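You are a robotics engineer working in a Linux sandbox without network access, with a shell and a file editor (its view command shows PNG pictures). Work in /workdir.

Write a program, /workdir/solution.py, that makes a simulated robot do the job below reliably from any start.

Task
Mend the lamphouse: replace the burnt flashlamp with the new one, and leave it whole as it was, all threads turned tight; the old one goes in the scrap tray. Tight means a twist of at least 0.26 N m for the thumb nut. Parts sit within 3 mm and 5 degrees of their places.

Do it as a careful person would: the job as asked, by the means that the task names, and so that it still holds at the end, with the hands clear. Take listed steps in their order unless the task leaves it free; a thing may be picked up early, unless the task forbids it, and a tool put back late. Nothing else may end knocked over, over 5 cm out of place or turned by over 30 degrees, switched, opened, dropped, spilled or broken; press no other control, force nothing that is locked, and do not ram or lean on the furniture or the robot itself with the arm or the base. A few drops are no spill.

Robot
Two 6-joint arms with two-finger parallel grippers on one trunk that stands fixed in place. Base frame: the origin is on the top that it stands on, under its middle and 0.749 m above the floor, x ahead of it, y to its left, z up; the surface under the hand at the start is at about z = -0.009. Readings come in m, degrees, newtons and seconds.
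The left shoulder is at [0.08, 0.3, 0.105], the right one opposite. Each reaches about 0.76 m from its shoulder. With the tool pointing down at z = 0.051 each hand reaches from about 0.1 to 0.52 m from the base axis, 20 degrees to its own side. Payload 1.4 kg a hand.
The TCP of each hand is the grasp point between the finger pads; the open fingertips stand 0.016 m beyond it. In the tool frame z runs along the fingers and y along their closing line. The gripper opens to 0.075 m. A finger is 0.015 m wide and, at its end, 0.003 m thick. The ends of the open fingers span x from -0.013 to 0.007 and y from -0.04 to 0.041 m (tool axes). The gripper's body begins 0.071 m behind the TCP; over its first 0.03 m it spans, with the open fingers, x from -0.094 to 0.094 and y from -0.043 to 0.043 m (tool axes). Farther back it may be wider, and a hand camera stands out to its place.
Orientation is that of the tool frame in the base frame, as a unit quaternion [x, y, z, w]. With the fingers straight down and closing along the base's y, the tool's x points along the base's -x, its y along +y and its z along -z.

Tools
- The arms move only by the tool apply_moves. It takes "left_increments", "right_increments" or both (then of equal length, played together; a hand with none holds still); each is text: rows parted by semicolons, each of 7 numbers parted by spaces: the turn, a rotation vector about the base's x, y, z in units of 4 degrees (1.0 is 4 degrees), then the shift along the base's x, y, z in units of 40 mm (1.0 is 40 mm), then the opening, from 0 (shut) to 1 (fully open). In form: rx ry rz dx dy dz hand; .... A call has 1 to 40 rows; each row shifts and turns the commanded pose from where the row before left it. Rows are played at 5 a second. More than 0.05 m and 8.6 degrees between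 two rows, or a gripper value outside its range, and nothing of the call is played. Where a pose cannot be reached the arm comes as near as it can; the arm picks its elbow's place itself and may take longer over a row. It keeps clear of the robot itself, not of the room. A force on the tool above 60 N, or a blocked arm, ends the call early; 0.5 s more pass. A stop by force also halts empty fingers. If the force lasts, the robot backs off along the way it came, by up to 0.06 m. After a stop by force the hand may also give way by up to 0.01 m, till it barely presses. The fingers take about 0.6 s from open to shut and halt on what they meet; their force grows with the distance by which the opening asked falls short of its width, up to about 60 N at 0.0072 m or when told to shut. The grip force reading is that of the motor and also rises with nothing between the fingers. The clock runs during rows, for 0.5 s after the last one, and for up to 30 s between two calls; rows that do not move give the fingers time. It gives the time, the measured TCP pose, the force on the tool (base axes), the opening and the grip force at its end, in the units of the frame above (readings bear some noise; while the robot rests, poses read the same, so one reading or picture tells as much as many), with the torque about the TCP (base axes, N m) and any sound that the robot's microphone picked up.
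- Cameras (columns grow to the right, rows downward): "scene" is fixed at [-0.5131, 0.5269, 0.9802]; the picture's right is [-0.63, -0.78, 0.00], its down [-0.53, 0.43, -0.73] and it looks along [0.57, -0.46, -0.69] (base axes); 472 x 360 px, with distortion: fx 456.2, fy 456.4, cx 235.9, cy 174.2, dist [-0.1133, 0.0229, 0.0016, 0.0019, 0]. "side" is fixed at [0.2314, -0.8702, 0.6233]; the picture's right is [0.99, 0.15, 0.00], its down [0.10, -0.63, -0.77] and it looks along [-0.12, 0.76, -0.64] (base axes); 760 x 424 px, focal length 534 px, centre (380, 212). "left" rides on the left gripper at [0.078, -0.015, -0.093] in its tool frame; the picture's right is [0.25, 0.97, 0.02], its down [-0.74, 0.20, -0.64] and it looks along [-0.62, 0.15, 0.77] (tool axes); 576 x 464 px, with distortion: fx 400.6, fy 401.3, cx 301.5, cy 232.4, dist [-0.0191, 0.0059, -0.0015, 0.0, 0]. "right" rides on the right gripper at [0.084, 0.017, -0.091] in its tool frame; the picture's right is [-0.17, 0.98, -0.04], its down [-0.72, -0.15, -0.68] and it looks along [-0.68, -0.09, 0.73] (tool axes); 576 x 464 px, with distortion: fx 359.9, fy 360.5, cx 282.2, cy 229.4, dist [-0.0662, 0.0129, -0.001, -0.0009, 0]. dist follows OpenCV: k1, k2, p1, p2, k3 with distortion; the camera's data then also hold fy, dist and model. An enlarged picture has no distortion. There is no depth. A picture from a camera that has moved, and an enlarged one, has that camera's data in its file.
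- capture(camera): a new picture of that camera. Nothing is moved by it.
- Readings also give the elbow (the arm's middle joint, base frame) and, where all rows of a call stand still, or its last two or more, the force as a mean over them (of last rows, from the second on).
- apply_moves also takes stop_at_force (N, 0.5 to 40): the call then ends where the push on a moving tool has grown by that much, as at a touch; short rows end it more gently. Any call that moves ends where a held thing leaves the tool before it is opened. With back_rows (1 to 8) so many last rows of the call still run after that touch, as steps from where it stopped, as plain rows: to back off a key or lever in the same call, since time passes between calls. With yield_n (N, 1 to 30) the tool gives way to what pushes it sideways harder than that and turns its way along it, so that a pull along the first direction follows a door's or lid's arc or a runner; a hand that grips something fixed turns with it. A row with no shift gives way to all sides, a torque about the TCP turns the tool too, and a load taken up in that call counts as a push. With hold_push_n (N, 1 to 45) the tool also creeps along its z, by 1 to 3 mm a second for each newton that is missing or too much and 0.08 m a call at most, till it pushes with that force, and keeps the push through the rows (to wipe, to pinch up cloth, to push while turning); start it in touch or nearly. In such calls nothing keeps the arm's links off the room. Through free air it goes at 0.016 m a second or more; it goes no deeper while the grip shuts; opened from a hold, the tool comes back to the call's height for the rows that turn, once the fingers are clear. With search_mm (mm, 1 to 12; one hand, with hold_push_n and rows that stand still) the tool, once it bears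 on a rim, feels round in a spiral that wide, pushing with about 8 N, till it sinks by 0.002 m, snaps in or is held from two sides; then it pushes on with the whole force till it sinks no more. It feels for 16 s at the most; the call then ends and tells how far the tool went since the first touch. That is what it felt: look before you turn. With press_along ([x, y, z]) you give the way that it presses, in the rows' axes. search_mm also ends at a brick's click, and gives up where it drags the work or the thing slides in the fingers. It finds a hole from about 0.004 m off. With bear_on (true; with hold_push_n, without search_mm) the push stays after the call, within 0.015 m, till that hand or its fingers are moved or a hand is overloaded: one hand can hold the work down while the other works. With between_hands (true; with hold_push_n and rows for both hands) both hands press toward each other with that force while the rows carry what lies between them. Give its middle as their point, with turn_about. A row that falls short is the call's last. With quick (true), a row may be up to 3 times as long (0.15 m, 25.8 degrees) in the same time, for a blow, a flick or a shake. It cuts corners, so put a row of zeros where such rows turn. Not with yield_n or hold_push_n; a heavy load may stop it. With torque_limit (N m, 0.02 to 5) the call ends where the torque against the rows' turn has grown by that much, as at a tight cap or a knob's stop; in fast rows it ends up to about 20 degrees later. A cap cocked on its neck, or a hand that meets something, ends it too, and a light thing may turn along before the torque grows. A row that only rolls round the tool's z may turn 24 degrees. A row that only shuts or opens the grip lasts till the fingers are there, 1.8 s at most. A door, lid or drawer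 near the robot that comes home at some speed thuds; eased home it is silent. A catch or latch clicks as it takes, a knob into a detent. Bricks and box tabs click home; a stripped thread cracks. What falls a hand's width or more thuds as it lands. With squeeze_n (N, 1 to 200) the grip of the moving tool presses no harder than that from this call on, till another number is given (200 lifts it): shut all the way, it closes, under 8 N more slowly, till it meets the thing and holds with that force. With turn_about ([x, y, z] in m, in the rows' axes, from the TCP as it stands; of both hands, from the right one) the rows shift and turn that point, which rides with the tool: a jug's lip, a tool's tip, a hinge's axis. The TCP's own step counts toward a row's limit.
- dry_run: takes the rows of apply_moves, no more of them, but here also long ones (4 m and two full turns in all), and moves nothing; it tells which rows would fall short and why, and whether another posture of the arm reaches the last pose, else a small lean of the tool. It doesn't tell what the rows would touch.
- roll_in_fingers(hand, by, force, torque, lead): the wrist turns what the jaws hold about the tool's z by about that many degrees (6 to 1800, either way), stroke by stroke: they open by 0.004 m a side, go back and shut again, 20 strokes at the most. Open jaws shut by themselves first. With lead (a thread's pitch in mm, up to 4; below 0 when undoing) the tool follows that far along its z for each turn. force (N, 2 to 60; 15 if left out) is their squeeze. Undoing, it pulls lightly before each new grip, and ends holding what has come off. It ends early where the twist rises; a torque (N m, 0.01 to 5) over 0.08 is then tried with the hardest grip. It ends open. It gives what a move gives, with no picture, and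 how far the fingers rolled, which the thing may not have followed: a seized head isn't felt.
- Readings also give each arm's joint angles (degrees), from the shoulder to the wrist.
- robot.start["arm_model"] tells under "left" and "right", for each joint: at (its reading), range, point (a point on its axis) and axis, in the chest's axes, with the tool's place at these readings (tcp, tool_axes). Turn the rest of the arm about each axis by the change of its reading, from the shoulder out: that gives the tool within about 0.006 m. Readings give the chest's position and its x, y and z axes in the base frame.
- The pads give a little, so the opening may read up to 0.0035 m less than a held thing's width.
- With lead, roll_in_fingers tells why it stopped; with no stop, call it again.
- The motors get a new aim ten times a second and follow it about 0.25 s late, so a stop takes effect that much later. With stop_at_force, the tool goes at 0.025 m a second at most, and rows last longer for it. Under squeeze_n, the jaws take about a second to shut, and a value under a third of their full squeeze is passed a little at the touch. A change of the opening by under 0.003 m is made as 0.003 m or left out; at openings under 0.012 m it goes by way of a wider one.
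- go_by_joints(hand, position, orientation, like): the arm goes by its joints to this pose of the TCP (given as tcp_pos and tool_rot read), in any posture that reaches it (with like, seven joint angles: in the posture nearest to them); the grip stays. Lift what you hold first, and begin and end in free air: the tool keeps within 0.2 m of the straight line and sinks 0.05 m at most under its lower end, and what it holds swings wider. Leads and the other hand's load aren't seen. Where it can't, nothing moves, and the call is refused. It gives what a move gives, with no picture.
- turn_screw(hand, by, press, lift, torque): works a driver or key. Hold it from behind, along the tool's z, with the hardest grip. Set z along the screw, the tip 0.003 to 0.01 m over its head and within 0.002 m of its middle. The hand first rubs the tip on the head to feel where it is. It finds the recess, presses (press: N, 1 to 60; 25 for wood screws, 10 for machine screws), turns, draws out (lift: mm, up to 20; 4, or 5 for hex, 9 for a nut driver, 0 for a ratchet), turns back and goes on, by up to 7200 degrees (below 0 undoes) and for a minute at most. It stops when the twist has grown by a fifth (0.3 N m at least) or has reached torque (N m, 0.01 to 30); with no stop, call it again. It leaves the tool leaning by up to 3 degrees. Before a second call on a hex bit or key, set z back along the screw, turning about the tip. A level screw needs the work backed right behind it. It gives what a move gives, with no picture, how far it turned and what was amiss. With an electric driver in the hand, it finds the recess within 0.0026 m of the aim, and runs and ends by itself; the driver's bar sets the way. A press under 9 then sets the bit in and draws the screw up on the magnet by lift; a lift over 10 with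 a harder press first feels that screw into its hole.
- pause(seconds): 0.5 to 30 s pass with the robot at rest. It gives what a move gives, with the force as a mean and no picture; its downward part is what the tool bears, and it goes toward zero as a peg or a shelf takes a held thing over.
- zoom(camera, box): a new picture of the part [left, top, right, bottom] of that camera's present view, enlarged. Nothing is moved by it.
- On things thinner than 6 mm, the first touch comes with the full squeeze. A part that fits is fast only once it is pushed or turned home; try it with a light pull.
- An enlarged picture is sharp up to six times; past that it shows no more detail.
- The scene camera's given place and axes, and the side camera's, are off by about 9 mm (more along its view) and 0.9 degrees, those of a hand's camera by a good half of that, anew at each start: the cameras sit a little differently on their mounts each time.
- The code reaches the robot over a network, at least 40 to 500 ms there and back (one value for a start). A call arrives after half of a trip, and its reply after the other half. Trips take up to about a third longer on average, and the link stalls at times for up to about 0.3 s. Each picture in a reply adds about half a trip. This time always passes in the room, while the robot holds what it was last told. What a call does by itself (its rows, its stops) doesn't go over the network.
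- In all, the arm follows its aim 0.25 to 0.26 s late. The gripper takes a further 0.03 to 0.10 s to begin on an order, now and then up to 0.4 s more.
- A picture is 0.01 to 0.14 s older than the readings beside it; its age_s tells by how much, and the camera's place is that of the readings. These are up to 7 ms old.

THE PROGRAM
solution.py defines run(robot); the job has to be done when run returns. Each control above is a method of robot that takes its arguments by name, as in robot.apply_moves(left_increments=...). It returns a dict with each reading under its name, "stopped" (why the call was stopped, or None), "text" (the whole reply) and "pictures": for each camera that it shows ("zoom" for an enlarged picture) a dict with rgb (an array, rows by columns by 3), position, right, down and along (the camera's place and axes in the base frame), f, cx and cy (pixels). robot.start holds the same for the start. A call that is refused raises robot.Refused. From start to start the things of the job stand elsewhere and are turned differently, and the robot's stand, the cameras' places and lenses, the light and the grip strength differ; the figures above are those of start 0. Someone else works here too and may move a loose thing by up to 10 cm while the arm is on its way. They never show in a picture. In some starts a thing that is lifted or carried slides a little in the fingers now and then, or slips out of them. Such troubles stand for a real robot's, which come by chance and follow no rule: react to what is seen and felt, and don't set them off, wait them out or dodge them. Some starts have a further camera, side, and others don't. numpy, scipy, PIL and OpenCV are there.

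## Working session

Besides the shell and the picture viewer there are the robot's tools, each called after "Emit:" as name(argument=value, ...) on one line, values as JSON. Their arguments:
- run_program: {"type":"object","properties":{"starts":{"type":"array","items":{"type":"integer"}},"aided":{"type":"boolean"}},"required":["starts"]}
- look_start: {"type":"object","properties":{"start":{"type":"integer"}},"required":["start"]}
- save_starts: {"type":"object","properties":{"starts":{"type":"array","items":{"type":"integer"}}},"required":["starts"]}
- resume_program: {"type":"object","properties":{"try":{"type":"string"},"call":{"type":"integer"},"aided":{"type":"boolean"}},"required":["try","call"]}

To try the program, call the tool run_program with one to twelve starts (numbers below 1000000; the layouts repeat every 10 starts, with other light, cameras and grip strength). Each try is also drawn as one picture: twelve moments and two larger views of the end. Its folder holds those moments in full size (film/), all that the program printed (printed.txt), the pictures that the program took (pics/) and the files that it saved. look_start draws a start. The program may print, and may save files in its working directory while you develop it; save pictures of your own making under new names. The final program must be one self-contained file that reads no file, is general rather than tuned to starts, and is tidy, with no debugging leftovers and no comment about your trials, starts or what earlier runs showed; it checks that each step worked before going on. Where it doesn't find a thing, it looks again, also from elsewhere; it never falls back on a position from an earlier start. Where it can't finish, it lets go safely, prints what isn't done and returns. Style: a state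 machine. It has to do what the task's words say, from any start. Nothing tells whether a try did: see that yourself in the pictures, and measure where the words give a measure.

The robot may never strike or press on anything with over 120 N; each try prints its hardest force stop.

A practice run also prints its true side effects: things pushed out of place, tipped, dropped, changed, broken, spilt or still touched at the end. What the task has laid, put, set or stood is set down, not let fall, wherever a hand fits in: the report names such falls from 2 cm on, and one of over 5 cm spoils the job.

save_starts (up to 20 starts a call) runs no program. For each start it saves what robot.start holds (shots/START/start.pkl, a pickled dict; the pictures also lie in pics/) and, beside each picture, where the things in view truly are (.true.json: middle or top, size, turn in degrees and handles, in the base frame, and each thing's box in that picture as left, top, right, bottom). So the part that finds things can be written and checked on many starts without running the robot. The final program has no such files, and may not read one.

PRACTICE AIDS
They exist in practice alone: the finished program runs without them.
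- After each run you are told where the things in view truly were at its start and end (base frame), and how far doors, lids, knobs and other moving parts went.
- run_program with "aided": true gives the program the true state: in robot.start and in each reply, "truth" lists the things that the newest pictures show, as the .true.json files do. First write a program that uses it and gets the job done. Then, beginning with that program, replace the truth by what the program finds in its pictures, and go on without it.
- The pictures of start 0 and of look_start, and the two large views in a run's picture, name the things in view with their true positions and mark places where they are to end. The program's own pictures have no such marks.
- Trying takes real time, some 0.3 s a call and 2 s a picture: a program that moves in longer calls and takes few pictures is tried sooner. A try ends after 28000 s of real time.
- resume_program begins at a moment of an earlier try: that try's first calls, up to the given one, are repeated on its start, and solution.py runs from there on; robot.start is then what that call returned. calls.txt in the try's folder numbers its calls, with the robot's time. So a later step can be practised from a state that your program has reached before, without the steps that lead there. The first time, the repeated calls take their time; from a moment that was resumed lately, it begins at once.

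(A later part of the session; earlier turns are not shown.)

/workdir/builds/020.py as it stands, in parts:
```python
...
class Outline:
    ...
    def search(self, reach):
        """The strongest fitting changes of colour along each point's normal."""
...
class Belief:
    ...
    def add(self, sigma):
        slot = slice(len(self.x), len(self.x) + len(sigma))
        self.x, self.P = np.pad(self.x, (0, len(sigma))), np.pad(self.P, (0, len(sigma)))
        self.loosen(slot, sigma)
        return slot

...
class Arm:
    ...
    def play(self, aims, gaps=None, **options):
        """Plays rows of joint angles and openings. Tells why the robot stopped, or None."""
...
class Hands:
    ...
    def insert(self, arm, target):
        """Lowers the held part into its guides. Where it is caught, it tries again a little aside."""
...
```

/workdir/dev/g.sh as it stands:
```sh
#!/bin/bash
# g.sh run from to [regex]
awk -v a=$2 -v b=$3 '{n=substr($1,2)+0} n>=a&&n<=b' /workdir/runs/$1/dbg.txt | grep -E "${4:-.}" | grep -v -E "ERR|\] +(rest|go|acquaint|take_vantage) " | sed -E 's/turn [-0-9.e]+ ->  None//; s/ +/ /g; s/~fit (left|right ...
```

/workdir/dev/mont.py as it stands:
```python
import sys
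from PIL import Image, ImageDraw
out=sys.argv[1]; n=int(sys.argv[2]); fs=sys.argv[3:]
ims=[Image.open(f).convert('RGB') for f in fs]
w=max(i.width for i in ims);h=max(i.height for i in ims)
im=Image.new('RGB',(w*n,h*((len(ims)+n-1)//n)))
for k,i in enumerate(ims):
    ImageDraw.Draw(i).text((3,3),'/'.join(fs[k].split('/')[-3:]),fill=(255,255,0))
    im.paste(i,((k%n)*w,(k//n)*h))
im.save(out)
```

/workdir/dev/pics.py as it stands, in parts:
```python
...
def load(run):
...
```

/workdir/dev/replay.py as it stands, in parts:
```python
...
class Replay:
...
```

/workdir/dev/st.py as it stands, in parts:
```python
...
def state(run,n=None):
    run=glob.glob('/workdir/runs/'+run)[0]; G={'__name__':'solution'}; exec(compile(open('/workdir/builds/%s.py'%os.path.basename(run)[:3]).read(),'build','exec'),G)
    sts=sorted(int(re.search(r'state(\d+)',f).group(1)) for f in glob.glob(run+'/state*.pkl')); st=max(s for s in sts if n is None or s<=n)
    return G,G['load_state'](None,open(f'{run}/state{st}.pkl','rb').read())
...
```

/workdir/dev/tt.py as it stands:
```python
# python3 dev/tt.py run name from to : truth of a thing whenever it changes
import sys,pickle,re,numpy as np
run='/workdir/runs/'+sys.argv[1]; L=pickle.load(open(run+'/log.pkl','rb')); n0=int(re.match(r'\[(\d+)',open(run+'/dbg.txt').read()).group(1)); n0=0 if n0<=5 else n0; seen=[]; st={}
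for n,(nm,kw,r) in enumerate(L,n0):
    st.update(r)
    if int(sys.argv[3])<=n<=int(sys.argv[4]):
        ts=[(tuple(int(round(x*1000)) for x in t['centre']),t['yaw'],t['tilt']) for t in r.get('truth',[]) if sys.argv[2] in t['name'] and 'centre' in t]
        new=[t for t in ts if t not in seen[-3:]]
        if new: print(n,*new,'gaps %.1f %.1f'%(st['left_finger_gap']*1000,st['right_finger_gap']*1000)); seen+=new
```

```bash
cd /workdir; python3 dev/tt.py 020_start60 nut 594 640; rm -f view/m.png; R=runs/020_start60; python3 dev/mont.py view/m.png 3 $R/o0603r.jpg $R/o0604r.jpg $R/o0617r.jpg $R/o0621r.jpg $R/o0627r.jpg $R/o0633r.jpg
```

```text
594 ((169, -62, 72), -4.0, 0) ((95, -124, 10), 1.0, 0) gaps 42.9 24.6
597 ((208, -200, 116), 97.0, 2) gaps 42.9 24.6
598 ((223, -221, 114), 69.0, 1) gaps 42.9 24.6
599 ((169, -62, 72), -4.0, 0) gaps 42.9 24.6
600 ((222, -224, 97), 68.0, 1) gaps 42.9 24.6
602 ((224, -227, 90), 67.0, 1) gaps 42.9 24.6
605 ((227, -227, 87), 67.0, 0) gaps 42.9 24.6
606 ((169, -62, 72), -4.0, 0) ((225, -224, 85), 68.0, 1) gaps 42.9 24.6
607 ((226, -225, 86), 68.0, 1) gaps 42.9 24.6
608 ((224, -228, 86), 67.0, 1) gaps 42.9 24.6
609 ((169, -62, 72), -4.0, 0) ((226, -228, 84), 67.0, 1) gaps 42.9 24.6
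610 ((224, -224, 84), 68.0, 0) gaps 42.9 24.6
611 ((225, -224, 83), 68.0, 0) gaps 42.9 24.6
612 ((169, -62, 72), -4.0, 0) gaps 42.9 24.6
613 ((216, -224, 81), 68.0, 2) gaps 42.9 24.6
614 ((216, -224, 80), 68.0, 1) gaps 42.9 24.6
615 ((216, -224, 78), 68.0, 1) gaps 42.9 24.6
616 ((169, -62, 72), -4.0, 0) gaps 42.9 24.6
618 ((216, -222, 77), 69.0, 2) gaps 42.9 24.6
619 ((214, -216, 74), 71.0, 40) gaps 42.9 43.5
```

View /workdir/view/m.png

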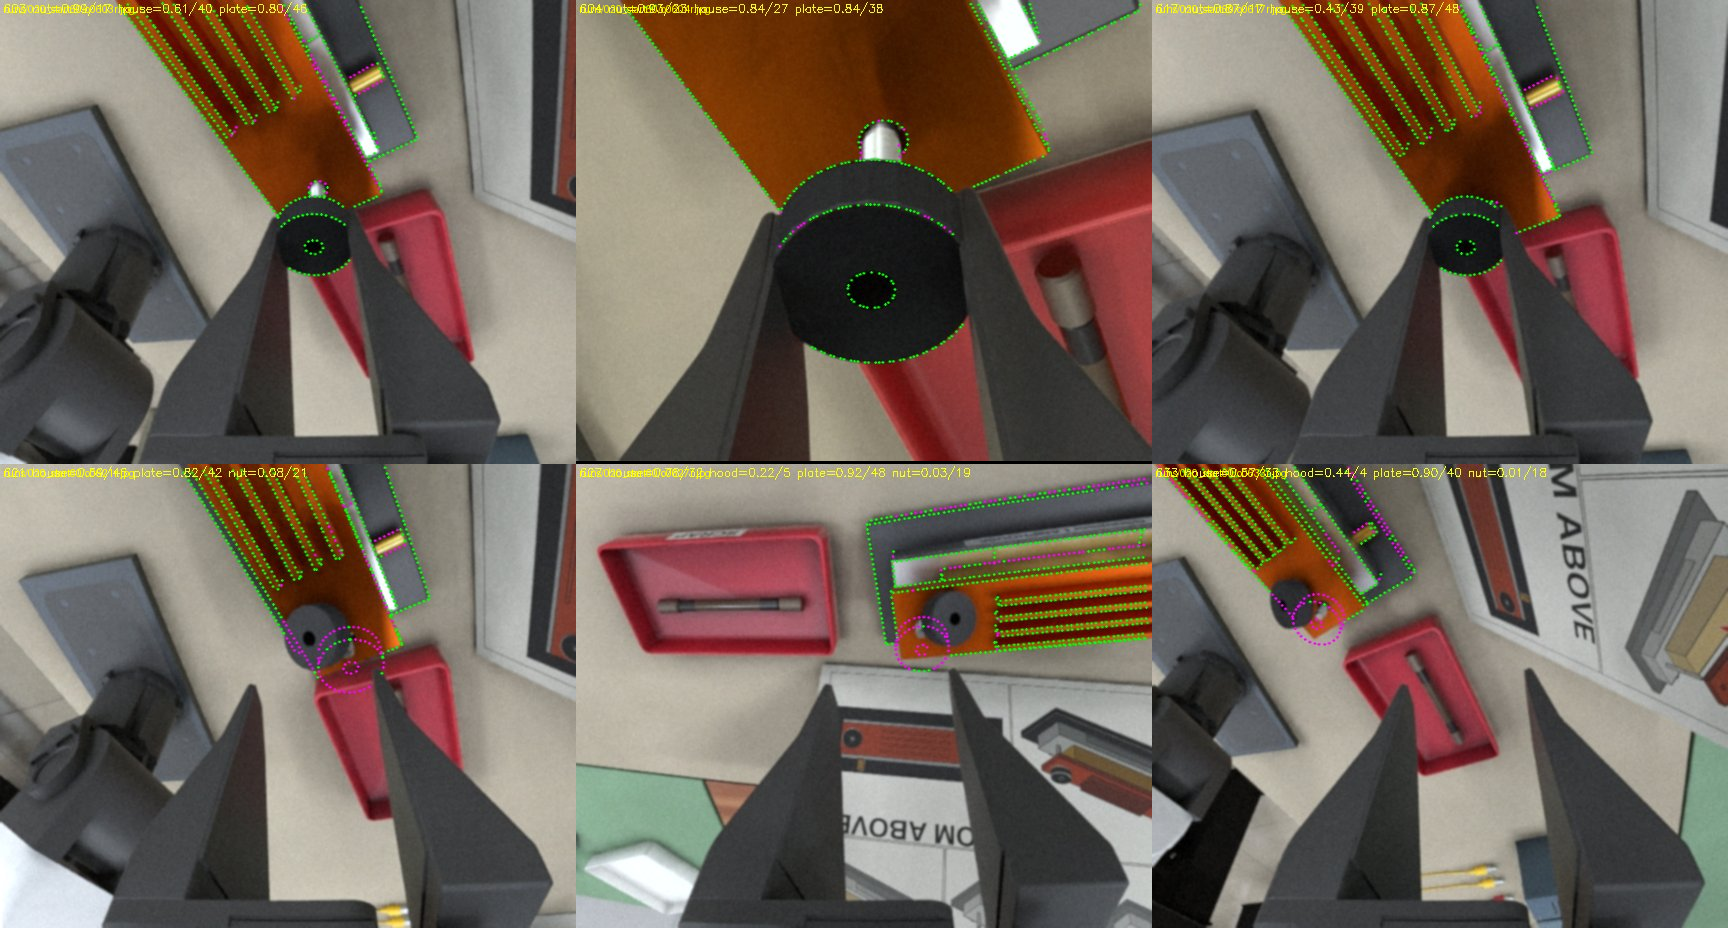

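```bash
cd /workdir; cat dev/st.py; cat dev/off.py; ls runs/020_start60/state*
```

```text
from replay import *
np.set_printoptions(precision=2,suppress=True,linewidth=200)
def state(run,n=None):
    run=glob.glob('/workdir/runs/'+run)[0]; G={'__name__':'solution'}; exec(compile(open('/workdir/builds/%s.py'%os.path.basename(run)[:3]).read(),'build','exec'),G)
    sts=sorted(int(re.search(r'state(\d+)',f).group(1)) for f in glob.glob(run+'/state*.pkl')); st=max(s for s in sts if n is None or s<=n)
    return G,G['load_state'](None,open(f'{run}/state{st}.pkl','rb').read())
if __name__=='__main__':
  for r in sys.argv[2:]:
    G,job=state(r,int(sys.argv[1])); B=job.room.belief; a=job.room.arms[0]; U=G['spread'](1,1); D=np.pi/180; np.set_printoptions(precision=1)
    print(r,'scale %.3f'%job.room.body.scale(),'zero',B.x[a.zero_slot]/D,'gain%',B.x[a.gain_slot]*100,'base',B.x[a.base_slot]/U,'tool',B.x[a.tool_slot]/U,'cam',B.x[a.camera.slot]/U)
import sys,glob,pickle,time,json
sys.path.insert(0,'/workdir/dev')
for f in sorted(glob.glob('/workdir/src/[1-9]*.py')): exec(compile(open(f).read(),f,'exec'))
from viz import *
np.set_printoptions(precision=2,suppress=True,linewidth=200)
def tru(s,name):
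    for f in glob.glob(f'/workdir/shots/{s}/pics/*.true.json'):
        ts=[t for t in json.load(open(f))['things'] if t['name']==name and t['centre'][0]<.45]
        if ts: return ts[0]
def tpose(t): return flat((*t['centre'][:2],t['foot_top_z'][0]),t['yaw']*DEG)
runs/020_start60/state124.pkl
runs/020_start60/state194.pkl
runs/020_start60/state261.pkl
runs/020_start60/state293.pkl
runs/020_start60/state322.pkl
runs/020_start60/state349.pkl
runs/020_start60/state388.pkl
runs/020_start60/state435.pkl
runs/020_start60/state476.pkl
runs/020_start60/state5.pkl
runs/020_start60/state54.pkl
runs/020_start60/state576.pkl
runs/020_start60/state674.pkl
runs/020_start60/state676.pkl
runs/020_start60/state678.pkl
runs/020_start60/state680.pkl
runs/020_start60/state88.pkl
```

```bash
cd /workdir; cat dev/replay.py; cat dev/fake.py
```

```text
# python3 dev/replay.py run ncols call... : replays the run's own build offline, draws the last fit of each call
import os; os.environ['DBG']='/tmp/dbg.txt'
from pics import *
from viz import *
class Done(BaseException): pass
class Replay:
    class Refused(Exception): pass
    def __init__(s,L,files,n0,n,last): s.L,s.files,s.n0,s.n,s.end=L,files,n0,n,last; s.start=L[n-n0][2]
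    def __getattr__(s,name):
        if name.startswith('__'): raise AttributeError(name)
        def f(**kw):
            s.n+=1
            if s.n>s.end or s.n-s.n0>=len(s.L): raise Done
            nm,k,r=s.L[s.n-s.n0]; assert nm==name,(s.n,nm,name)
            if 'refused' in r: raise s.Refused(r['refused'])
            r=dict(r)
            if r.get('pictures'): r['pictures']={c:dict(d,rgb=cv2.imread(s.files[s.n])[:,:,::-1]) for c,d in r['pictures'].items()}
            return r
        return f
def replay(run,first,last,overlay=None,new=False):
    run,L,files,n0=load(run); G={'__name__':'solution'}
    src=''.join(open(f).read() for f in sorted(glob.glob('/workdir/src/*.py'))+['/workdir/dev/hooks.py']) if new else open('/workdir/builds/%s.py'%os.path.basename(run)[:3]).read()
    exec(compile(src,'build','exec'),G)
    st=max(n for n in (int(re.search(r'state(\d+)',f).group(1)) for f in glob.glob(run+'/state*.pkl')) if n<first)
    rb=G['Rec'](Replay(L,files,n0,st,last)); G['NCALL'][0]=st; job=G['load_state'](rb,open(f'{run}/state{st}.pkl','rb').read())
    if overlay: G['OVERLAY'][0]=lambda p,m,tag: overlay(G['NCALL'][0],p,m,tag)
    try: job.run()
    except Done: pass
    return G,job
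if __name__=='__main__':
    want=list(map(int,sys.argv[3:])); got={}
    def ov(n,p,m,tag):
        if n in want and m.x is not None:
            key=list(m.tally)[0].name; d=got.setdefault((n,id(p)),{})
            if key not in d or m.merit()>d[key][3]+3: d[key]=(p,m.lines,tag,m.merit())
    if os.path.exists('/workdir/view/m.png'): os.remove('/workdir/view/m.png')
    allw=want
    for w in allw:
        want=[w]
        try: replay(sys.argv[1],w,w,ov,bool(os.environ.get('NEW')))
        except AssertionError as e: print('diverged',e)
    k=float(os.environ.get('K',1))
    sheet([draw(list(d.values())[0][0],[l for v in d.values() for l in v[1]],k*576/list(d.values())[0][0].size[0],label=f'{n} '+' '.join(v[2] for v in d.values())) for (n,_),d in got.items()],int(sys.argv[2]),'/workdir/view/m.png')
# kinematic fake: no physics, eyes replaced by truth; tests planning only
from off import *
import traceback,os,off
if os.environ.get('HOOKS'): os.environ['DBG']='/tmp/fakedbg'; exec(open('/workdir/dev/hooks.py').read(),off.__dict__)
class Fake:
    class Refused(Exception): pass
    def __init__(s,k): s.start=pickle.load(open(f'/workdir/shots/{k}/start.pkl','rb')); s.t=0; s.calls=0; s.last=s.start
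    def capture(s,camera): return {'pictures':s.start['pictures']}
    def go_by_joints(s,**k): return s.start
def layout(k,move=None,rng=None):
    L={}
    for n in ('lamphouse body','leaflet','scrap tray','lamp cradle'):
        t=next((t for t in (tru(k%10+10*j,n) for j in range(4)) if t),None)
        L[n]=flat((*t['centre'][:2],0),(wrap(t['yaw']*DEG+np.pi/2,np.pi)-np.pi/2))
        if n=='lamphouse body': sc=t['size'][0]/.23
    return L,sc
def trial(k,move=None,seed=0,verbose=True):
    rb=Fake(k); job=Job(rb); R=job.room; B=R.belief; L,sc=layout(k); B.x[R.body.size]=sc-1; B.random=np.random.default_rng(seed); rng=B.random
    stats={'minclear':1,'rows':0}; paths=[]; notes=[]
    def play(self,aims,gaps=None,**o):
        aims=self.within_limits(np.array(aims),.6*DEG); gaps=np.broadcast_to(self.asked if gaps is None else gaps,len(aims))
        T=self.read_pose(np.vstack([self.aim,aims])); d=offset(T[:-1],T[1:]); f=3 if o.get('quick') else 1
        assert norm(d[:,:3]).max()<.05*f and norm(d[:,3:]).max()<8.6*DEG*f,(norm(d[:,:3]).max(),norm(d[:,3:]).max()/DEG)
        paths.append(T[:,:3,3]); self.aim=self.q=aims[-1]; self.asked=gaps[-1]; self.gap=self.asked if self.asked else self.wide; self.solid=finger_shape(self.gap); rb.t+=.2*len(aims)+.7
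    Arm.play=play; Arm.refuses=lambda s,p:False; Arm.wide=0
    def clasp(s,arm,part): arm.wide=part.width*sc; arm.grip(0)
    Hands.clasp=clasp
    def td(arm,target): arm.move(target); return 0
    Hands.touch_down=staticmethod(td)
    Spanner.twist=lambda s,readings=1: (s.height()<1e-5)*.6
    Eyes.look=lambda s,*a,**k: True
    def glance(s,arm): s.bare=R.among_things()
    Eyes.glance=glance; Eyes.measure_fingers=lambda s,a:None
    View.__init__=lambda s,*a:None
    ov=Eyes.__dict__.get('_ov',Eyes.overview); Eyes._ov=ov
    Eyes.overview=lambda s: ov(s)[:0]
    names={R.body:'lamphouse body',R.leaflet:'leaflet',R.tray:'scrap tray',R.cradle:'lamp cradle'}
    def spot(s,views,thing,wrong=()):
        thing.put(B,L[names[thing]],ANYWHERE)
        if thing is R.cradle and move:
            th=getattr(R,move); b0=th.base
            for _ in range(100):
                th.base=pose(rot(EZ*rng.uniform(0,TURN))[0]*rng.uniform(.06,.1))@b0@spin(EZ,rng.uniform(-.3,.3))
                if all(o.distance(th.rim()).min()>.015 for o in R.known(R.pile(th))) and th.base[0,3]>.1: break
            else: th.base=b0
        return True
    Eyes.spot=spot
    go=Room.__dict__.get('_go',Room.go); Room._go=go
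    rt=Room.__dict__.get('_rt',Room.route); Room._rt=rt
    def route(s,arm,goal,margin):
        t0=time.time(); p=rt(s,arm,goal,margin); c=s.clearance(arm,p).min(); stats['minclear']=min(stats['minclear'],c); stats['rows']+=len(p)
        if c<.004 or time.time()-t0>2 or len(p)>60: notes.append('route %s c=%.0f rows=%d %.1fs'%(arm.side,c*1000,len(p),time.time()-t0))
        return p
    Room.route=route
    pk=Hands.__dict__.get('_pk',Hands.pick); Hands._pk=pk
    def pick(s,arm,part,turn,hold): notes.append('%s:%s%.0f'%(part.name.split()[-1][-5:],arm.side[0].upper(),np.arcsin(hold[2,0])/DEG)); pk(s,arm,part,turn,hold)
    Hands.pick=pick
    un=Spanner.__dict__.get('_un',Spanner.undo); Spanner._un=un
    def undo(s): notes.append('stroke%s%.0f'%(s.arm.side[0].upper(),(s.high-s.low)/DEG)); un(s)
    Spanner.undo=undo
    br=Spanner.__dict__.get('_br',Spanner.braced); Spanner._br=br
    def brace(s,n):
        br(s,n)
        if not s.helper: return s
        a,ra=s.arm.bulk(s.arm.solve(s.tool(np.linspace(s.low,s.high,9))),.04); b,rb_=s.helper.arm.bulk(s.helper.arm.q)
        notes.append('brace%s%.0f/%.0fmm'%(s.arm.side[0].upper(),(s.high-s.low)/DEG,min((cdist(x,b)-rb_-ra[:,None]).min() for x in a)/MM))
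        return s
    Spanner.braced=brace; R.slippery=bool(os.environ.get('SLIP'))
    t0=time.time(); im=np.full((325,650,3),255,np.uint8); px=lambda p:np.int32(np.stack([(.65-p[...,1])*500,(.55-p[...,0])*500],-1)); ok='ok'
    def snap():
        im[cv2.resize(job.eyes.bare[::-1,::-1].astype(np.uint8),(650,325))>0]=225
        for th in R.known([R.stand]): cv2.polylines(im,[cv2.convexHull(px(th.rim()))],True,(0,0,0))
        for a in R.arms: cv2.circle(im,tuple(px(a.base).tolist()),20,(0,0,0))
    for name,f in job.STATES:
        try: f(job,R)
        except Trouble as e: ok='FAIL %s: %s'%(name,e); snap(); break
        if 'scrap' in name: snap()
    for p in paths: cv2.polylines(im,[px(p)],False,(255,120,120))
    cv2.putText(im,f'{k} {move}',(3,14),0,.5,(0,0,200))
    print(k,move,seed,ok,'sim %.0fs cpu %.0fs'%(rb.t,time.time()-t0),'clear %.0f'%(stats['minclear']*1000),'rows',stats['rows'],' '.join(notes),flush=True)
    return im
if __name__=='__main__':
    mv=None if sys.argv[1]=='-' else sys.argv[1]
    sheet([trial(k%40,mv,k) for k in map(int,sys.argv[2:])],3,'/workdir/view/m.png')
```

```bash
cd /workdir
cat > dev/jt.py <<'E'
# python3 dev/jt.py run first last : joint leads per play call
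from replay import *
import replay as RP
np.set_printoptions(precision=2,suppress=True,linewidth=220)
run,first,last=sys.argv[1],int(sys.argv[2]),int(sys.argv[3])
run,L,files,n0=load(run); G={'__name__':'solution'}
exec(compile(open('/workdir/builds/%s.py'%os.path.basename(run)[:3]).read(),'build','exec'),G)
np.set_printoptions(precision=2,suppress=True,linewidth=220,floatmode='fixed',sign=' ')
D=np.pi/180; A=G['Arm']; play=A.play
def p(s,aims,*a,**k):
    q,aim=s.q,s.aim; r=play(s,aims,*a,**k)
    if G['NCALL'][0]>=first: print(G['NCALL'][0],s.side[0],'daim',(s.aim-aim)/D,'dq',(s.q-q)/D,'lead',(s.aim-s.q)/D,*(['sag',s.sag/D] if np.any(s.sag!=getattr(s,'_s',0)) else [])); s._s=s.sag.copy()
    return r
A.play=p
st=max(n for n in (int(re.search(r'state(\d+)',f).group(1)) for f in glob.glob(run+'/state*.pkl')) if n<first)
rb=G['Rec'](Replay(L,files,n0,st,last)); G['NCALL'][0]=st; job=G['load_state'](rb,open(f'{run}/state{st}.pkl','rb').read())
try: job.run()
except Done: pass
E
cd dev; python3 jt.py 020_start60 583 619
```

```text
583 r daim [ 0.21  1.29  3.61 -4.87 -0.01 -0.11] dq [ 0.17  1.03  3.56 -4.89 -0.35 -0.06] lead [-0.09 -0.14  1.07 -0.88 -0.06 -0.75] sag [-0.13  0.03  0.02 -0.26 -0.07 -0.29]
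585 r daim [-0.02 -0.34  0.97 -0.57 -0.29 -0.48] dq [-0.05 -0.18  0.95 -0.58 -0.34 -0.80] lead [-0.23 -0.47  1.04 -0.83 -0.27 -0.52]
586 r daim [ 0.01  1.64  2.48 -3.78  0.00  0.53] dq [ 0.08  1.34  2.69 -4.24 -0.25  0.67] lead [-0.29 -0.16  0.83 -0.37 -0.02 -0.66]
588 r daim [-0.36  0.03  0.43 -0.54  0.01 -0.58] dq [-0.32 -0.10  0.11 -0.28 -0.30 -0.21] lead [-0.49 -0.24  1.09 -0.53  0.01 -1.19]
589 r daim [-0.29  0.38  0.32 -0.25  0.27 -0.40] dq [-0.03  0.47  0.03 -0.26  0.02 -0.51] lead [-0.76 -0.32  1.39 -0.53  0.25 -1.09]
590 r daim [-0.28 -0.34  0.30 -0.00  0.24  0.86] dq [-0.04  0.03 -0.02 -0.01 -0.00 -0.04] lead [-1.00 -0.68  1.70 -0.52  0.50 -0.19]
591 r daim [-0.27 -0.36  0.31  0.01  0.24  0.10] dq [ 0.00  0.00  0.00  0.00  0.00  0.00] lead [-1.27 -1.05  2.01 -0.52  0.74 -0.09]
592 r daim [ 0.00  0.00  0.00  0.00  0.00  0.00] dq [-0.29 -0.09  0.12 -0.04  0.11 -0.15] lead [-0.99 -0.96  1.90 -0.48  0.63  0.07]
593 r daim [-0.01 -0.88 -1.43  2.32  0.00 -0.01] dq [-0.23 -0.60 -0.25  2.17 -0.16 -0.27] lead [-0.77 -1.24  0.72 -0.33  0.79  0.32]
594 r daim [ 0.22 -0.52 -1.55  0.77  0.14  0.25] dq [ 0.46 -0.65 -1.63  0.72  0.14  0.73] lead [-1.01 -1.10  0.80 -0.28  0.79 -0.16]
598 r daim [-82.42  -0.59 -23.07  24.91   0.37 210.78] dq [-81.02  -2.02 -22.92  25.50   1.69 211.48] lead [-2.65 -0.00  0.67 -0.83 -0.83 -1.04]
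600 r daim [-0.50 -0.77  4.39 -4.07  0.02 -0.03] dq [-0.84 -0.55  4.22 -3.40 -0.17  0.23] lead [-2.31  0.06  0.58 -1.22 -0.64 -1.19] sag [-0.41  0.02  0.12 -0.35 -0.18 -0.40]
602 r daim [-1.84  0.27  1.69 -2.13 -0.43 -0.79] dq [-1.57  0.06  1.45 -1.53 -0.11 -0.60] lead [-2.59  0.50  0.58 -1.51 -0.96 -1.40]
605 r daim [-0.79  0.48  0.55 -0.85 -0.71 -0.59] dq [-0.94  0.20  0.47 -0.85 -0.87 -0.33] lead [-2.36  0.91  0.55 -1.30 -0.83 -1.48]
606 r daim [ 2.11  0.30  0.08  0.00  0.78 -0.27] dq [ 1.73  0.50  0.17 -0.22  0.34 -0.23] lead [-1.99  0.71  0.46 -1.08 -0.38 -1.52]
607 r daim [-1.26 -0.86  0.13  0.00 -0.15 -0.04] dq [-0.69 -0.44  0.03 -0.06  0.08 -0.20] lead [-2.56  0.29  0.56 -1.02 -0.62 -1.37]
608 r daim [-0.89  0.23  0.10  0.73 -0.23  1.12] dq [-0.79  0.13 -0.03  0.72  0.01  0.66] lead [-2.66  0.38  0.69 -1.01 -0.86 -0.91]
609 r daim [-0.11  0.11  0.35 -0.85 -0.25 -0.43] dq [-0.16  0.05  0.32 -0.72 -0.10 -0.07] lead [-2.61  0.44  0.71 -1.13 -1.00 -1.28]
610 r daim [ 2.26  0.07  0.02 -0.17 -0.17 -0.38] dq [ 1.42 -0.12  0.12 -0.18 -0.37 -0.28] lead [-1.78  0.62  0.61 -1.12 -0.80 -1.38]
611 r daim [-1.05  0.20  0.54 -0.65  0.15 -0.16] dq [-0.48  0.30  0.27 -0.45  0.05 -0.48] lead [-2.35  0.52  0.88 -1.32 -0.71 -1.06]
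612 r daim [-0.89 -0.05  0.69 -0.64  0.10  0.31] dq [-0.52 -0.45  0.34 -0.20 -0.36  0.30] lead [-2.72  0.92  1.23 -1.75 -0.25 -1.05]
613 r daim [ 2.32 -0.69 -0.74  1.50  0.56  0.65] dq [ 2.06 -0.47  0.24  1.54  1.07  1.22] lead [-2.46  0.70  0.25 -1.79 -0.76 -1.62]
614 r daim [-0.00  0.03  0.66 -0.69  0.00 -0.00] dq [ 0.08 -0.03  0.24 -0.22  0.00  0.08] lead [-2.55  0.76  0.67 -2.26 -0.76 -1.71]
615 r daim [-0.09  0.07  0.64 -0.74 -0.00 -0.09] dq [-0.08  0.07  0.60 -0.67 -0.00 -0.08] lead [-2.55  0.76  0.71 -2.33 -0.76 -1.71]
616 r daim [-0.07  0.04  0.66 -0.74 -0.01 -0.02] dq [-0.04 -0.00  0.02 -0.02  0.00 -0.04] lead [-2.59  0.81  1.34 -3.06 -0.77 -1.69]
618 r daim [ 2.18 -0.89 -0.81  2.43  0.79  1.30] dq [ 2.08 -0.21 -0.15  0.24  0.87  1.27] lead [-2.49  0.34  0.45 -0.56 -0.82 -1.67]
619 r daim [ 2.08 -0.32 -0.34  0.21  0.64  1.26] dq [ 1.68 -0.35 -0.05  0.49  0.07  0.71] lead [-2.09  0.37  0.17 -0.84 -0.25 -1.11]
```

```bash
cd /workdir/dev; cat > /tmp/a.py <<'E'
import sys; sys.path.insert(0,'/workdir/dev')
from st import *
D=np.pi/180
for run in sorted(glob.glob('/workdir/runs/020*'))+sorted(glob.glob('/workdir/runs/018*')):
    G,job=state(os.path.basename(run))
    sts=sorted(int(re.search(r'state(\d+)',f).group(1)) for f in glob.glob(run+'/state*.pkl'))
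    out=[[],[]]; 
    for s in sts:
        job=G['load_state'](None,open(f'{run}/state{s}.pkl','rb').read())
        for o,a in zip(out,job.room.arms): o.append(np.r_[(a.aim-a.q)/D,a.sag/D])
    np.set_printoptions(precision=1,floatmode='fixed')
    print(run[-7:],*[f'lead {np.abs(o).max(0)[:6]} sag {np.abs(o).max(0)[6:]}' for o in map(np.array,out)])
E
python3 /tmp/a.py; python3 - <<'E'
import pickle
L=pickle.load(open('/workdir/runs/020_start60/log.pkl','rb'))
for n in (589,590,591,592):
    print(n,L[n][0],L[n][1],{k:v for k,v in L[n][2].items() if not k.startswith(('left','truth','chest'))})
E
```

```text
start50 lead [0.5 0.6 0.8 0.6 0.3 0.8] sag [0.1 0.1 0.3 0.1 0.1 0.3] lead [0.6 0.8 1.0 0.7 0.3 0.5] sag [0.2 0.2 0.7 0.6 0.2 0.2]
start51 lead [0.4 0.9 1.0 0.6 0.4 0.5] sag [0.2 0.2 0.2 0.2 0.3 0.2] lead [0.5 0.3 0.3 0.2 0.1 0.3] sag [0.2 0.2 0.1 0.1 0.0 0.2]
start52 lead [0.6 0.9 1.0 0.8 0.2 0.6] sag [0.1 0.3 0.2 0.2 0.1 0.2] lead [0.7 0.8 0.9 0.6 0.3 0.6] sag [0.1 0.2 0.3 0.2 0.1 0.2]
start53 lead [1.1 1.4 2.0 1.5 0.5 1.0] sag [0.4 0.2 1.2 1.0 0.2 0.6] lead [0.6 0.5 0.9 0.5 0.4 0.5] sag [0.1 0.2 0.2 0.4 0.2 0.1]
start54 lead [0.6 1.2 1.7 0.9 0.5 0.8] sag [0.5 0.3 0.8 0.4 0.3 0.6] lead [0.4 0.5 0.8 0.6 0.4 0.4] sag [0.1 0.1 0.1 0.2 0.1 0.1]
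start55 lead [0.3 0.9 1.3 0.8 0.3 0.8] sag [0.2 0.3 0.4 0.3 0.1 0.2] lead [0.6 0.6 0.5 0.2 0.3 0.9] sag [0.2 0.2 0.2 0.1 0.0 0.2]
start56 lead [0.6 1.1 1.1 0.8 0.6 0.8] sag [0.2 0.5 0.4 0.3 0.2 0.4] lead [0.4 0.7 1.2 0.6 0.3 0.2] sag [0.1 0.3 0.4 0.1 0.0 0.0]
start57 lead [0.7 1.0 0.8 0.8 0.6 2.6] sag [0.4 0.3 0.6 0.7 0.4 0.3] lead [0.4 1.1 0.8 1.0 0.4 0.3] sag [0.2 0.2 0.2 0.1 0.1 0.1]
start58 lead [0.4 0.7 1.3 0.9 0.2 2.4] sag [0.2 0.2 0.6 0.3 0.2 0.2] lead [0.7 1.0 1.2 0.8 0.3 0.5] sag [0.4 0.4 0.4 0.3 0.2 0.4]
start59 lead [0.4 1.4 1.0 0.8 0.2 0.5] sag [0.3 0.4 0.5 0.5 0.2 0.3] lead [0.2 0.6 0.5 0.2 0.1 0.3] sag [0.0 0.1 0.2 0.1 0.0 0.0]
start60 lead [0.4 1.0 0.8 0.4 0.2 0.5] sag [0.1 0.3 0.3 0.1 0.1 0.2] lead [1.4 1.1 1.2 0.7 0.7 0.4] sag [1.2 0.5 0.2 0.2 0.3 0.4]
start62 lead [0.6 1.4 1.3 0.5 0.3 1.1] sag [0.2 0.3 0.2 0.2 0.0 0.3] lead [0.7 0.8 0.7 0.7 0.3 0.5] sag [0.3 0.3 0.5 0.6 0.1 0.3]
start34 lead [0.5 0.8 1.3 0.8 1.1 2.1] sag [0.4 0.3 0.3 0.3 0.4 0.3] lead [0.4 0.6 0.8 0.7 0.3 0.4] sag [0.1 0.1 0.1 0.3 0.2 0.2]
start40 lead [0.9 0.5 0.9 0.5 0.3 0.7] sag [0.2 0.1 0.1 0.1 0.1 0.2] lead [1.1 0.8 0.7 0.5 0.2 0.9] sag [0.5 0.5 0.2 0.6 0.2 0.2]
start41 lead [0.4 1.0 1.4 1.1 0.2 0.7] sag [0.3 0.2 0.3 0.5 0.3 0.3] lead [0.4 0.5 0.6 0.5 0.2 0.2] sag [0.1 0.1 0.1 0.1 0.0 0.0]
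start42 lead [0.5 1.0 1.2 0.9 0.4 0.5] sag [0.1 0.3 0.5 0.2 0.1 0.2] lead [0.7 0.6 1.2 1.0 0.2 0.7] sag [0.1 0.2 0.8 0.8 0.1 0.2]
start43 lead [1.2 1.2 1.7 1.5 0.7 2.8] sag [0.6 0.3 1.2 1.0 0.2 0.6] lead [0.8 0.4 0.5 0.5 0.3 0.4] sag [0.2 0.1 0.1 0.1 0.1 0.4]
start44 lead [0.7 0.8 1.6 0.9 0.3 1.0] sag [0.2 0.3 0.3 0.2 0.3 0.6] lead [0.6 0.4 0.9 0.6 0.3 0.7] sag [0.1 0.1 0.2 0.1 0.0 0.1]
start45 lead [1.1 1.1 0.9 0.7 0.4 0.9] sag [0.2 0.3 0.3 0.3 0.2 0.4] lead [0.5 1.0 1.9 1.2 0.3 2.0] sag [0.2 0.2 0.6 0.5 0.1 0.3]
start46 lead [0.6 0.7 1.8 1.0 0.6 0.6] sag [0.3 0.6 0.6 0.4 0.3 0.5] lead [1.1 0.6 0.8 0.4 0.4 0.7] sag [0.3 0.1 0.1 0.1 0.1 0.1]
start47 lead [0.8 0.8 1.8 1.3 0.4 0.9] sag [0.4 0.2 0.6 0.5 0.3 0.4] lead [0.4 0.6 1.1 0.7 0.2 0.9] sag [0.1 0.4 0.8 0.3 0.1 0.2]
start48 lead [1.1 0.8 0.9 0.6 0.4 0.8] sag [0.3 0.4 0.4 0.6 0.3 0.1] lead [0.6 0.4 0.7 0.3 0.3 0.3] sag [0.1 0.2 0.2 0.1 0.1 0.2]
start49 lead [0.5 1.1 1.1 0.8 0.2 0.5] sag [0.2 0.2 0.3 0.4 0.1 0.3] lead [0.4 0.9 1.3 0.6 0.2 0.2] sag [0.1 0.2 0.2 0.1 0.1 0.0]
_start8 lead [1.2 1.6 0.8 0.7 0.4 1.9] sag [0.5 0.7 0.5 0.2 0.2 0.5] lead [0.5 0.9 0.9 0.7 0.4 0.4] sag [0.1 0.2 0.3 0.2 0.2 0.2]
589 apply_moves {'right_increments': '-0.10514 -0.07318 0.02724 0.04058 -0.03330 -0.05514 0.57636; 0.00000 0.00000 0.00000 0.00000 0.00000 0.00000 0.57636'} {'stopped': None, 'time_s': 946.8, 'right_tcp_pos': [0.0823, -0.1197, 0.0111], 'right_tool_rot': [0.98, 0.195, -0.025, -0.015], 'right_force': [-0.7, 0.8, 1.0], 'right_ft_torque': [-0.08, 0.0, -0.08], 'right_finger_gap': 0.0427, 'right_grasp_force': 0.1, 'right_joint angles': [93.3, -20.7, 0.0, 147.6, 51.8, 87.0, -109.1], 'right_elbow': [0.0641, -0.373, 0.352], "right joints allow a turn about the tool's z of": [250.0, 0.0], 'pictures': {}}
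590 apply_moves {'right_increments': '0.00242 -0.05809 -0.28704 0.04691 -0.04789 -0.00661 0.57636; 0.00000 0.00000 0.00000 0.00000 0.00000 0.00000 0.57636'} {'stopped': None, 'time_s': 948.1, 'right_tcp_pos': [0.0824, -0.1196, 0.0111], 'right_tool_rot': [0.98, 0.195, -0.025, -0.015], 'right_force': [-0.4, 0.7, 0.8], 'right_ft_torque': [-0.12, 0.01, -0.04], 'right_finger_gap': 0.0427, 'right_grasp_force': 0.0, 'right_joint angles': [93.3, -20.7, 0.0, 147.6, 51.8, 86.9, -109.1], 'right_elbow': [0.0641, -0.373, 0.352], "right joints allow a turn about the tool's z of": [250.0, 0.0], 'pictures': {}}
591 apply_moves {'right_increments': '0.01211 -0.06023 -0.09474 0.04031 -0.03649 -0.00638 0.57636; 0.00000 0.00000 0.00000 0.00000 0.00000 0.00000 0.57636'} {'stopped': None, 'time_s': 949.4, 'right_tcp_pos': [0.0824, -0.1196, 0.0111], 'right_tool_rot': [0.98, 0.195, -0.025, -0.015], 'right_force': [-0.6, 0.9, 1.3], 'right_ft_torque': [-0.11, 0.01, -0.05], 'right_finger_gap': 0.0427, 'right_grasp_force': 0.1, 'right_joint angles': [93.3, -20.7, 0.0, 147.6, 51.8, 86.9, -109.1], 'right_elbow': [0.0641, -0.373, 0.352], "right joints allow a turn about the tool's z of": [250.0, 0.0], 'pictures': {}}
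592 apply_moves {'right_increments': '0.00000 0.00000 0.00000 0.00000 0.00000 0.00000 0.00000; 0.00000 0.00000 0.00000 0.00000 0.00000 0.00000 0.00000', 'squeeze_n': 200} {'stopped': None, 'time_s': 950.8, 'right_tcp_pos': [0.0836, -0.12, 0.0109], 'right_tool_rot': [0.981, 0.194, -0.024, -0.015], 'right_force': [-0.5, -0.2, 0.9], 'right_mean force': [-0.48, -0.02, 0.99], 'right_ft_torque': [0.01, -0.04, -0.03], 'right_finger_gap': 0.0246, 'right_grasp_force': 60.4, 'right_joint angles': [92.9, -20.7, 0.0, 147.7, 51.8, 87.0, -109.4], 'right_elbow': [0.0641, -0.373, 0.352], "right joints allow a turn about the tool's z of": [250.0, 0.0], 'pictures': {}}
```

```bash
cd /workdir/dev; python3 - <<'E'
import pickle
L=pickle.load(open('/workdir/runs/020_start60/log.pkl','rb'))
seen=set()
for n,(nm,kw,r) in enumerate(L):
    if nm in('dry_run','go_by_joints') and nm not in seen:
        seen.add(nm); print(n,nm,{k:v for k,v in r.items() if not k.startswith(('truth','chest'))})
from collections import Counter; print(Counter(l[0] for l in L))
E
cd ..; grep -h "!" runs/020*/dbg.txt | cut -c1-260 | head -30; echo; grep -n "TROUBLE" runs/020*/dbg.txt | cut -c1-150
```

```text
1 go_by_joints {'stopped': None, 'time_s': 0.9, 'left_tcp_pos': [0.3963, 0.2958, 0.127], 'left_tool_rot': [0.0, 1.0, -0.002, -0.01], 'left_force': [-0.4, 0.5, 0.7], 'left_ft_torque': [-0.05, 0.02, 0.0], 'left_finger_gap': 0.0751, 'left_grasp_force': 0.0, 'left_joint angles': [0.5, 25.5, 0.0, 73.0, 82.6, 89.8, 0.6], 'left_elbow': [0.194, 0.299, 0.343], 'right_tcp_pos': [0.3052, -0.296, 0.1252], 'right_tool_rot': [0.0, 1.0, 0.004, -0.011], 'right_force': [0.6, 0.2, 0.2], 'right_ft_torque': [0.01, -0.01, 0.01], 'right_finger_gap': 0.0751, 'right_grasp_force': 0.1, 'right_joint angles': [0.6, 4.8, 0.0, 99.7, 76.7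, 89.6, 0.6], 'right_elbow': [0.1021, -0.3, 0.3681], 'pictures': {}}
19 dry_run {'stopped': None, 'every row is in reach': '', 'pictures': {}}
Counter({'apply_moves': 449, 'capture': 163, 'dry_run': 62, 'zoom': 10, 'go_by_joints': 2, 'start': 1})
[599 913s]     ! apply_moves {'right hand out of reach, approached as far as the arm can': "row 1 (row 1: the arm would meet the robot's body; short by 0.004 m and 1.0 degrees)"}

runs/020_start53/dbg.txt:278:[260 468s]  TROUBLE the second thumb nut doesn't come off
runs/020_start57/dbg.txt:420:[353 507s]    TROUBLE the burnt flashlamp came down on something
runs/020_start57/dbg.txt:880:[805 1133s]  TROUBLE the lamphouse turns along with the first thumb nut
runs/020_start58/dbg.txt:916:[870 1346s]  TROUBLE the lamphouse turns along with the first thumb nut
runs/020_start59/dbg.txt:597:[527 692s]     TROUBLE the aim has moved
runs/020_start60/dbg.txt:793:[674 1091s]   TROUBLE the second thumb nut isn't where it was put
runs/020_start60/dbg.txt:800:[676 1095s]   TROUBLE no hand can bring the second thumb nut there
runs/020_start60/dbg.txt:807:[678 1098s]   TROUBLE no hand can bring the second thumb nut there
runs/020_start60/dbg.txt:814:[680 1100s]   TROUBLE no hand can bring the second thumb nut there
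runs/020_start60/dbg.txt:821:[682 1103s]   TROUBLE no hand can bring the second thumb nut there
runs/020_start62/dbg.txt:647:[599 913s]     TROUBLE the right hand was stopped: out of reach
```

```bash
cd /workdir; W=170 dev/g.sh 020_start53 96 262 "turn|clasp|draw_up|TROUB|=====|alone|settle" | awk 'NR<24 || NR>56' | head -80; python3 dev/tt.py 020_start53 nut 100 330 | awk 'NR%3==0' | head -40
```

```text
[99] ===== 3 take off the second thumb nut failures 0 scale 1.073
[99] alone -> left 450..690
[104] settle L -> [-1. 0.6 -1.3 0.1 -0. 0.3]
[107] settle L -> [ 0.3 0.4 -0.4 -0.3 0.1 -0.2]
[108] clasp L second_thumb_nut -> gap 27.5 of 29.4
[109] angle 690 h 0.86 tw -0.11 (0.00 -0.08) gap 27.5 off [ 1. -0.1 -0.2 -0.1 0. ] F [ 1 -1 3]
[113] settle L -> [ 0.8 0.5 -0.1 -0.1 -0. -0.6]
[114] clasp L second_thumb_nut -> gap 27.5 of 29.4
[115] angle 690 h 1.55 tw -0.13 (-0.05 -0.06) gap 27.5 off [1.3 0.3 0.4 0.1 0. ] F [0 0 4]
[119] settle L -> [-0.2 0.7 0.8 -0. -0. 0.4]
[120] clasp L second_thumb_nut -> gap 25.9 of 29.4
[121] angle 690 h 2.22 tw -0.09 (-0.03 0.01) gap 25.9 off [ 0.5 0.3 0.8 0. -0.1] F [1 2 4]
[124] settle L -> [ 0.1 0.2 2.3 0.2 -0.1 -0.5]
[125] clasp L second_thumb_nut -> gap 27.5 of 29.4
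[126] angle 690 h 2.89 tw -0.11 (-0.02 -0.05) gap 27.4 off [ 1.1 0.4 2.5 -0.4 0.1] F [ 0 -1 2]
[130] settle L -> [-0.1 0.8 0.7 0.1 -0.1 -0.2]
[131] clasp L second_thumb_nut -> gap 27.5 of 29.4
[132] angle 690 h 3.52 tw -0.11 (-0.04 -0.03) gap 27.5 off [ 0.4 0.4 -0.1 0. -0.2] F [-1 0 0]
[136] settle L -> [ 0.6 0.5 1.1 0.1 -0. -0. ]
[137] clasp L second_thumb_nut -> gap 25.9 of 29.4
[138] angle 690 h 4.19 tw -0.09 (0.02 -0.05) gap 25.9 off [ 0.9 -0.1 1.2 -0.1 0. ] F [0 0 4]
[142] settle L -> [ 0.1 -0.5 0.9 -0. -0. -0.4]
[143] clasp L second_thumb_nut -> gap 27.5 of 29.4
[220] settle L -> [-0.5 0.3 -0.4 -0.1 -0. 0.1]
[221] clasp L second_thumb_nut -> gap 27.5 of 29.4
[222] angle 690 h 5.50 tw -0.10 (0.01 -0.05) gap 27.5 off [ 0.7 0.8 -1.1 0.2 -0.1] F [0 0 2]
[224] draw_up L 0.004 -> False push -1.7
[229] settle L -> [ 0.4 -0. -0.4 0.2 -0. -0.1]
[230] clasp L second_thumb_nut -> gap 27.5 of 29.4
[231] angle 690 h 5.50 tw -0.09 (-0.01 -0.02) gap 27.5 off [ 1.3 0.4 -1.5 0.3 0.3] F [1 0 4]
[233] draw_up L 0.004 -> False push -1.5
[238] settle L -> [-0.6 0.6 -1.1 -0. 0. 0.2]
[239] clasp L second_thumb_nut -> gap 25.9 of 29.4
[240] angle 690 h 5.50 tw -0.07 (0.00 0.02) gap 25.9 off [ 0.8 1.2 -1.8 0.3 -0.1] F [0 0 4]
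[242] draw_up L 0.004 -> False push -2.0
[247] settle L -> [-1.3 -0.5 1. 0.2 -0.2 0.3]
[248] clasp L second_thumb_nut -> gap 27.4 of 29.4
[249] angle 690 h 5.50 tw -0.04 (0.02 0.04) gap 27.4 off [ 1.1 1. -1.1 0.5 -0.3] F [1 0 4]
[251] draw_up L 0.004 -> False push -2.7
[256] settle L -> [-0.5 0.1 -1.3 -0. 0. 0.2]
[257] clasp L second_thumb_nut -> gap 27.7 of 29.4
[258] angle 690 h 5.50 tw -0.09 (0.01 -0.04) gap 27.7 off [ 0.8 0.5 -2.6 0.3 0.4] F [ 0 -1 3]
[260] draw_up L 0.004 -> False push -2.0
[260] TROUBLE the second thumb nut doesn't come off
[260] ===== 3 take off the second thumb nut failures 1 scale 1.072
115 ((145, 33, 82), 57.0, 0) gaps 27.5 75.0
121 ((145, 33, 82), -62.0, 0) gaps 25.9 75.0
132 ((145, 33, 84), 56.0, 0) gaps 27.5 75.0
139 ((175, 213, 82), -149.0, 0) gaps 44.0 75.0
159 ((145, 33, 87), -63.0, 0) gaps 25.9 75.0
177 ((145, 33, 88), 56.0, 0) gaps 27.5 75.0
180 ((145, 33, 87), 56.0, 0) gaps 44.6 75.0
187 ((175, 213, 82), -149.0, 0) ((145, 34, 90), -63.0, 0) gaps 25.9 75.0
190 ((175, 213, 82), -149.0, 0) gaps 44.0 75.0
196 ((145, 33, 89), 176.0, 0) gaps 27.4 75.0
203 ((145, 33, 88), 175.0, 0) gaps 27.7 75.0
206 ((145, 33, 88), 56.0, 0) gaps 27.7 75.0
212 ((145, 33, 88), 57.0, 0) gaps 25.9 75.0
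215 ((175, 213, 82), -149.0, 0) gaps 25.9 75.0
222 ((145, 33, 88), 176.0, 1) gaps 27.5 75.0
225 ((145, 33, 87), 176.0, 0) gaps 44.5 75.0
231 ((145, 33, 88), 56.0, 1) gaps 27.5 75.0
234 ((145, 33, 87), 56.0, 0) gaps 44.6 75.0
243 ((145, 33, 87), -63.0, 0) gaps 45.0 75.0
250 ((145, 33, 89), 175.0, 0) gaps 27.4 75.0
257 ((145, 33, 88), 175.0, 0) gaps 27.7 75.0
260 ((175, 213, 82), -149.0, 0) ((145, 33, 88), 56.0, 0) gaps 27.7 75.0
290 ((175, 213, 82), -149.0, 0) ((145, 33, 91), -59.0, 1) gaps 42.7 26.1
293 ((175, 213, 82), -149.0, 0) gaps 42.7 26.1
297 ((286, -200, 13), 68.0, 0) gaps 42.7 26.1
300 ((287, -197, 5), 68.0, 0) gaps 42.7 26.1
328 ((175, 213, 84), 17.0, 0) gaps 27.2 44.2
```

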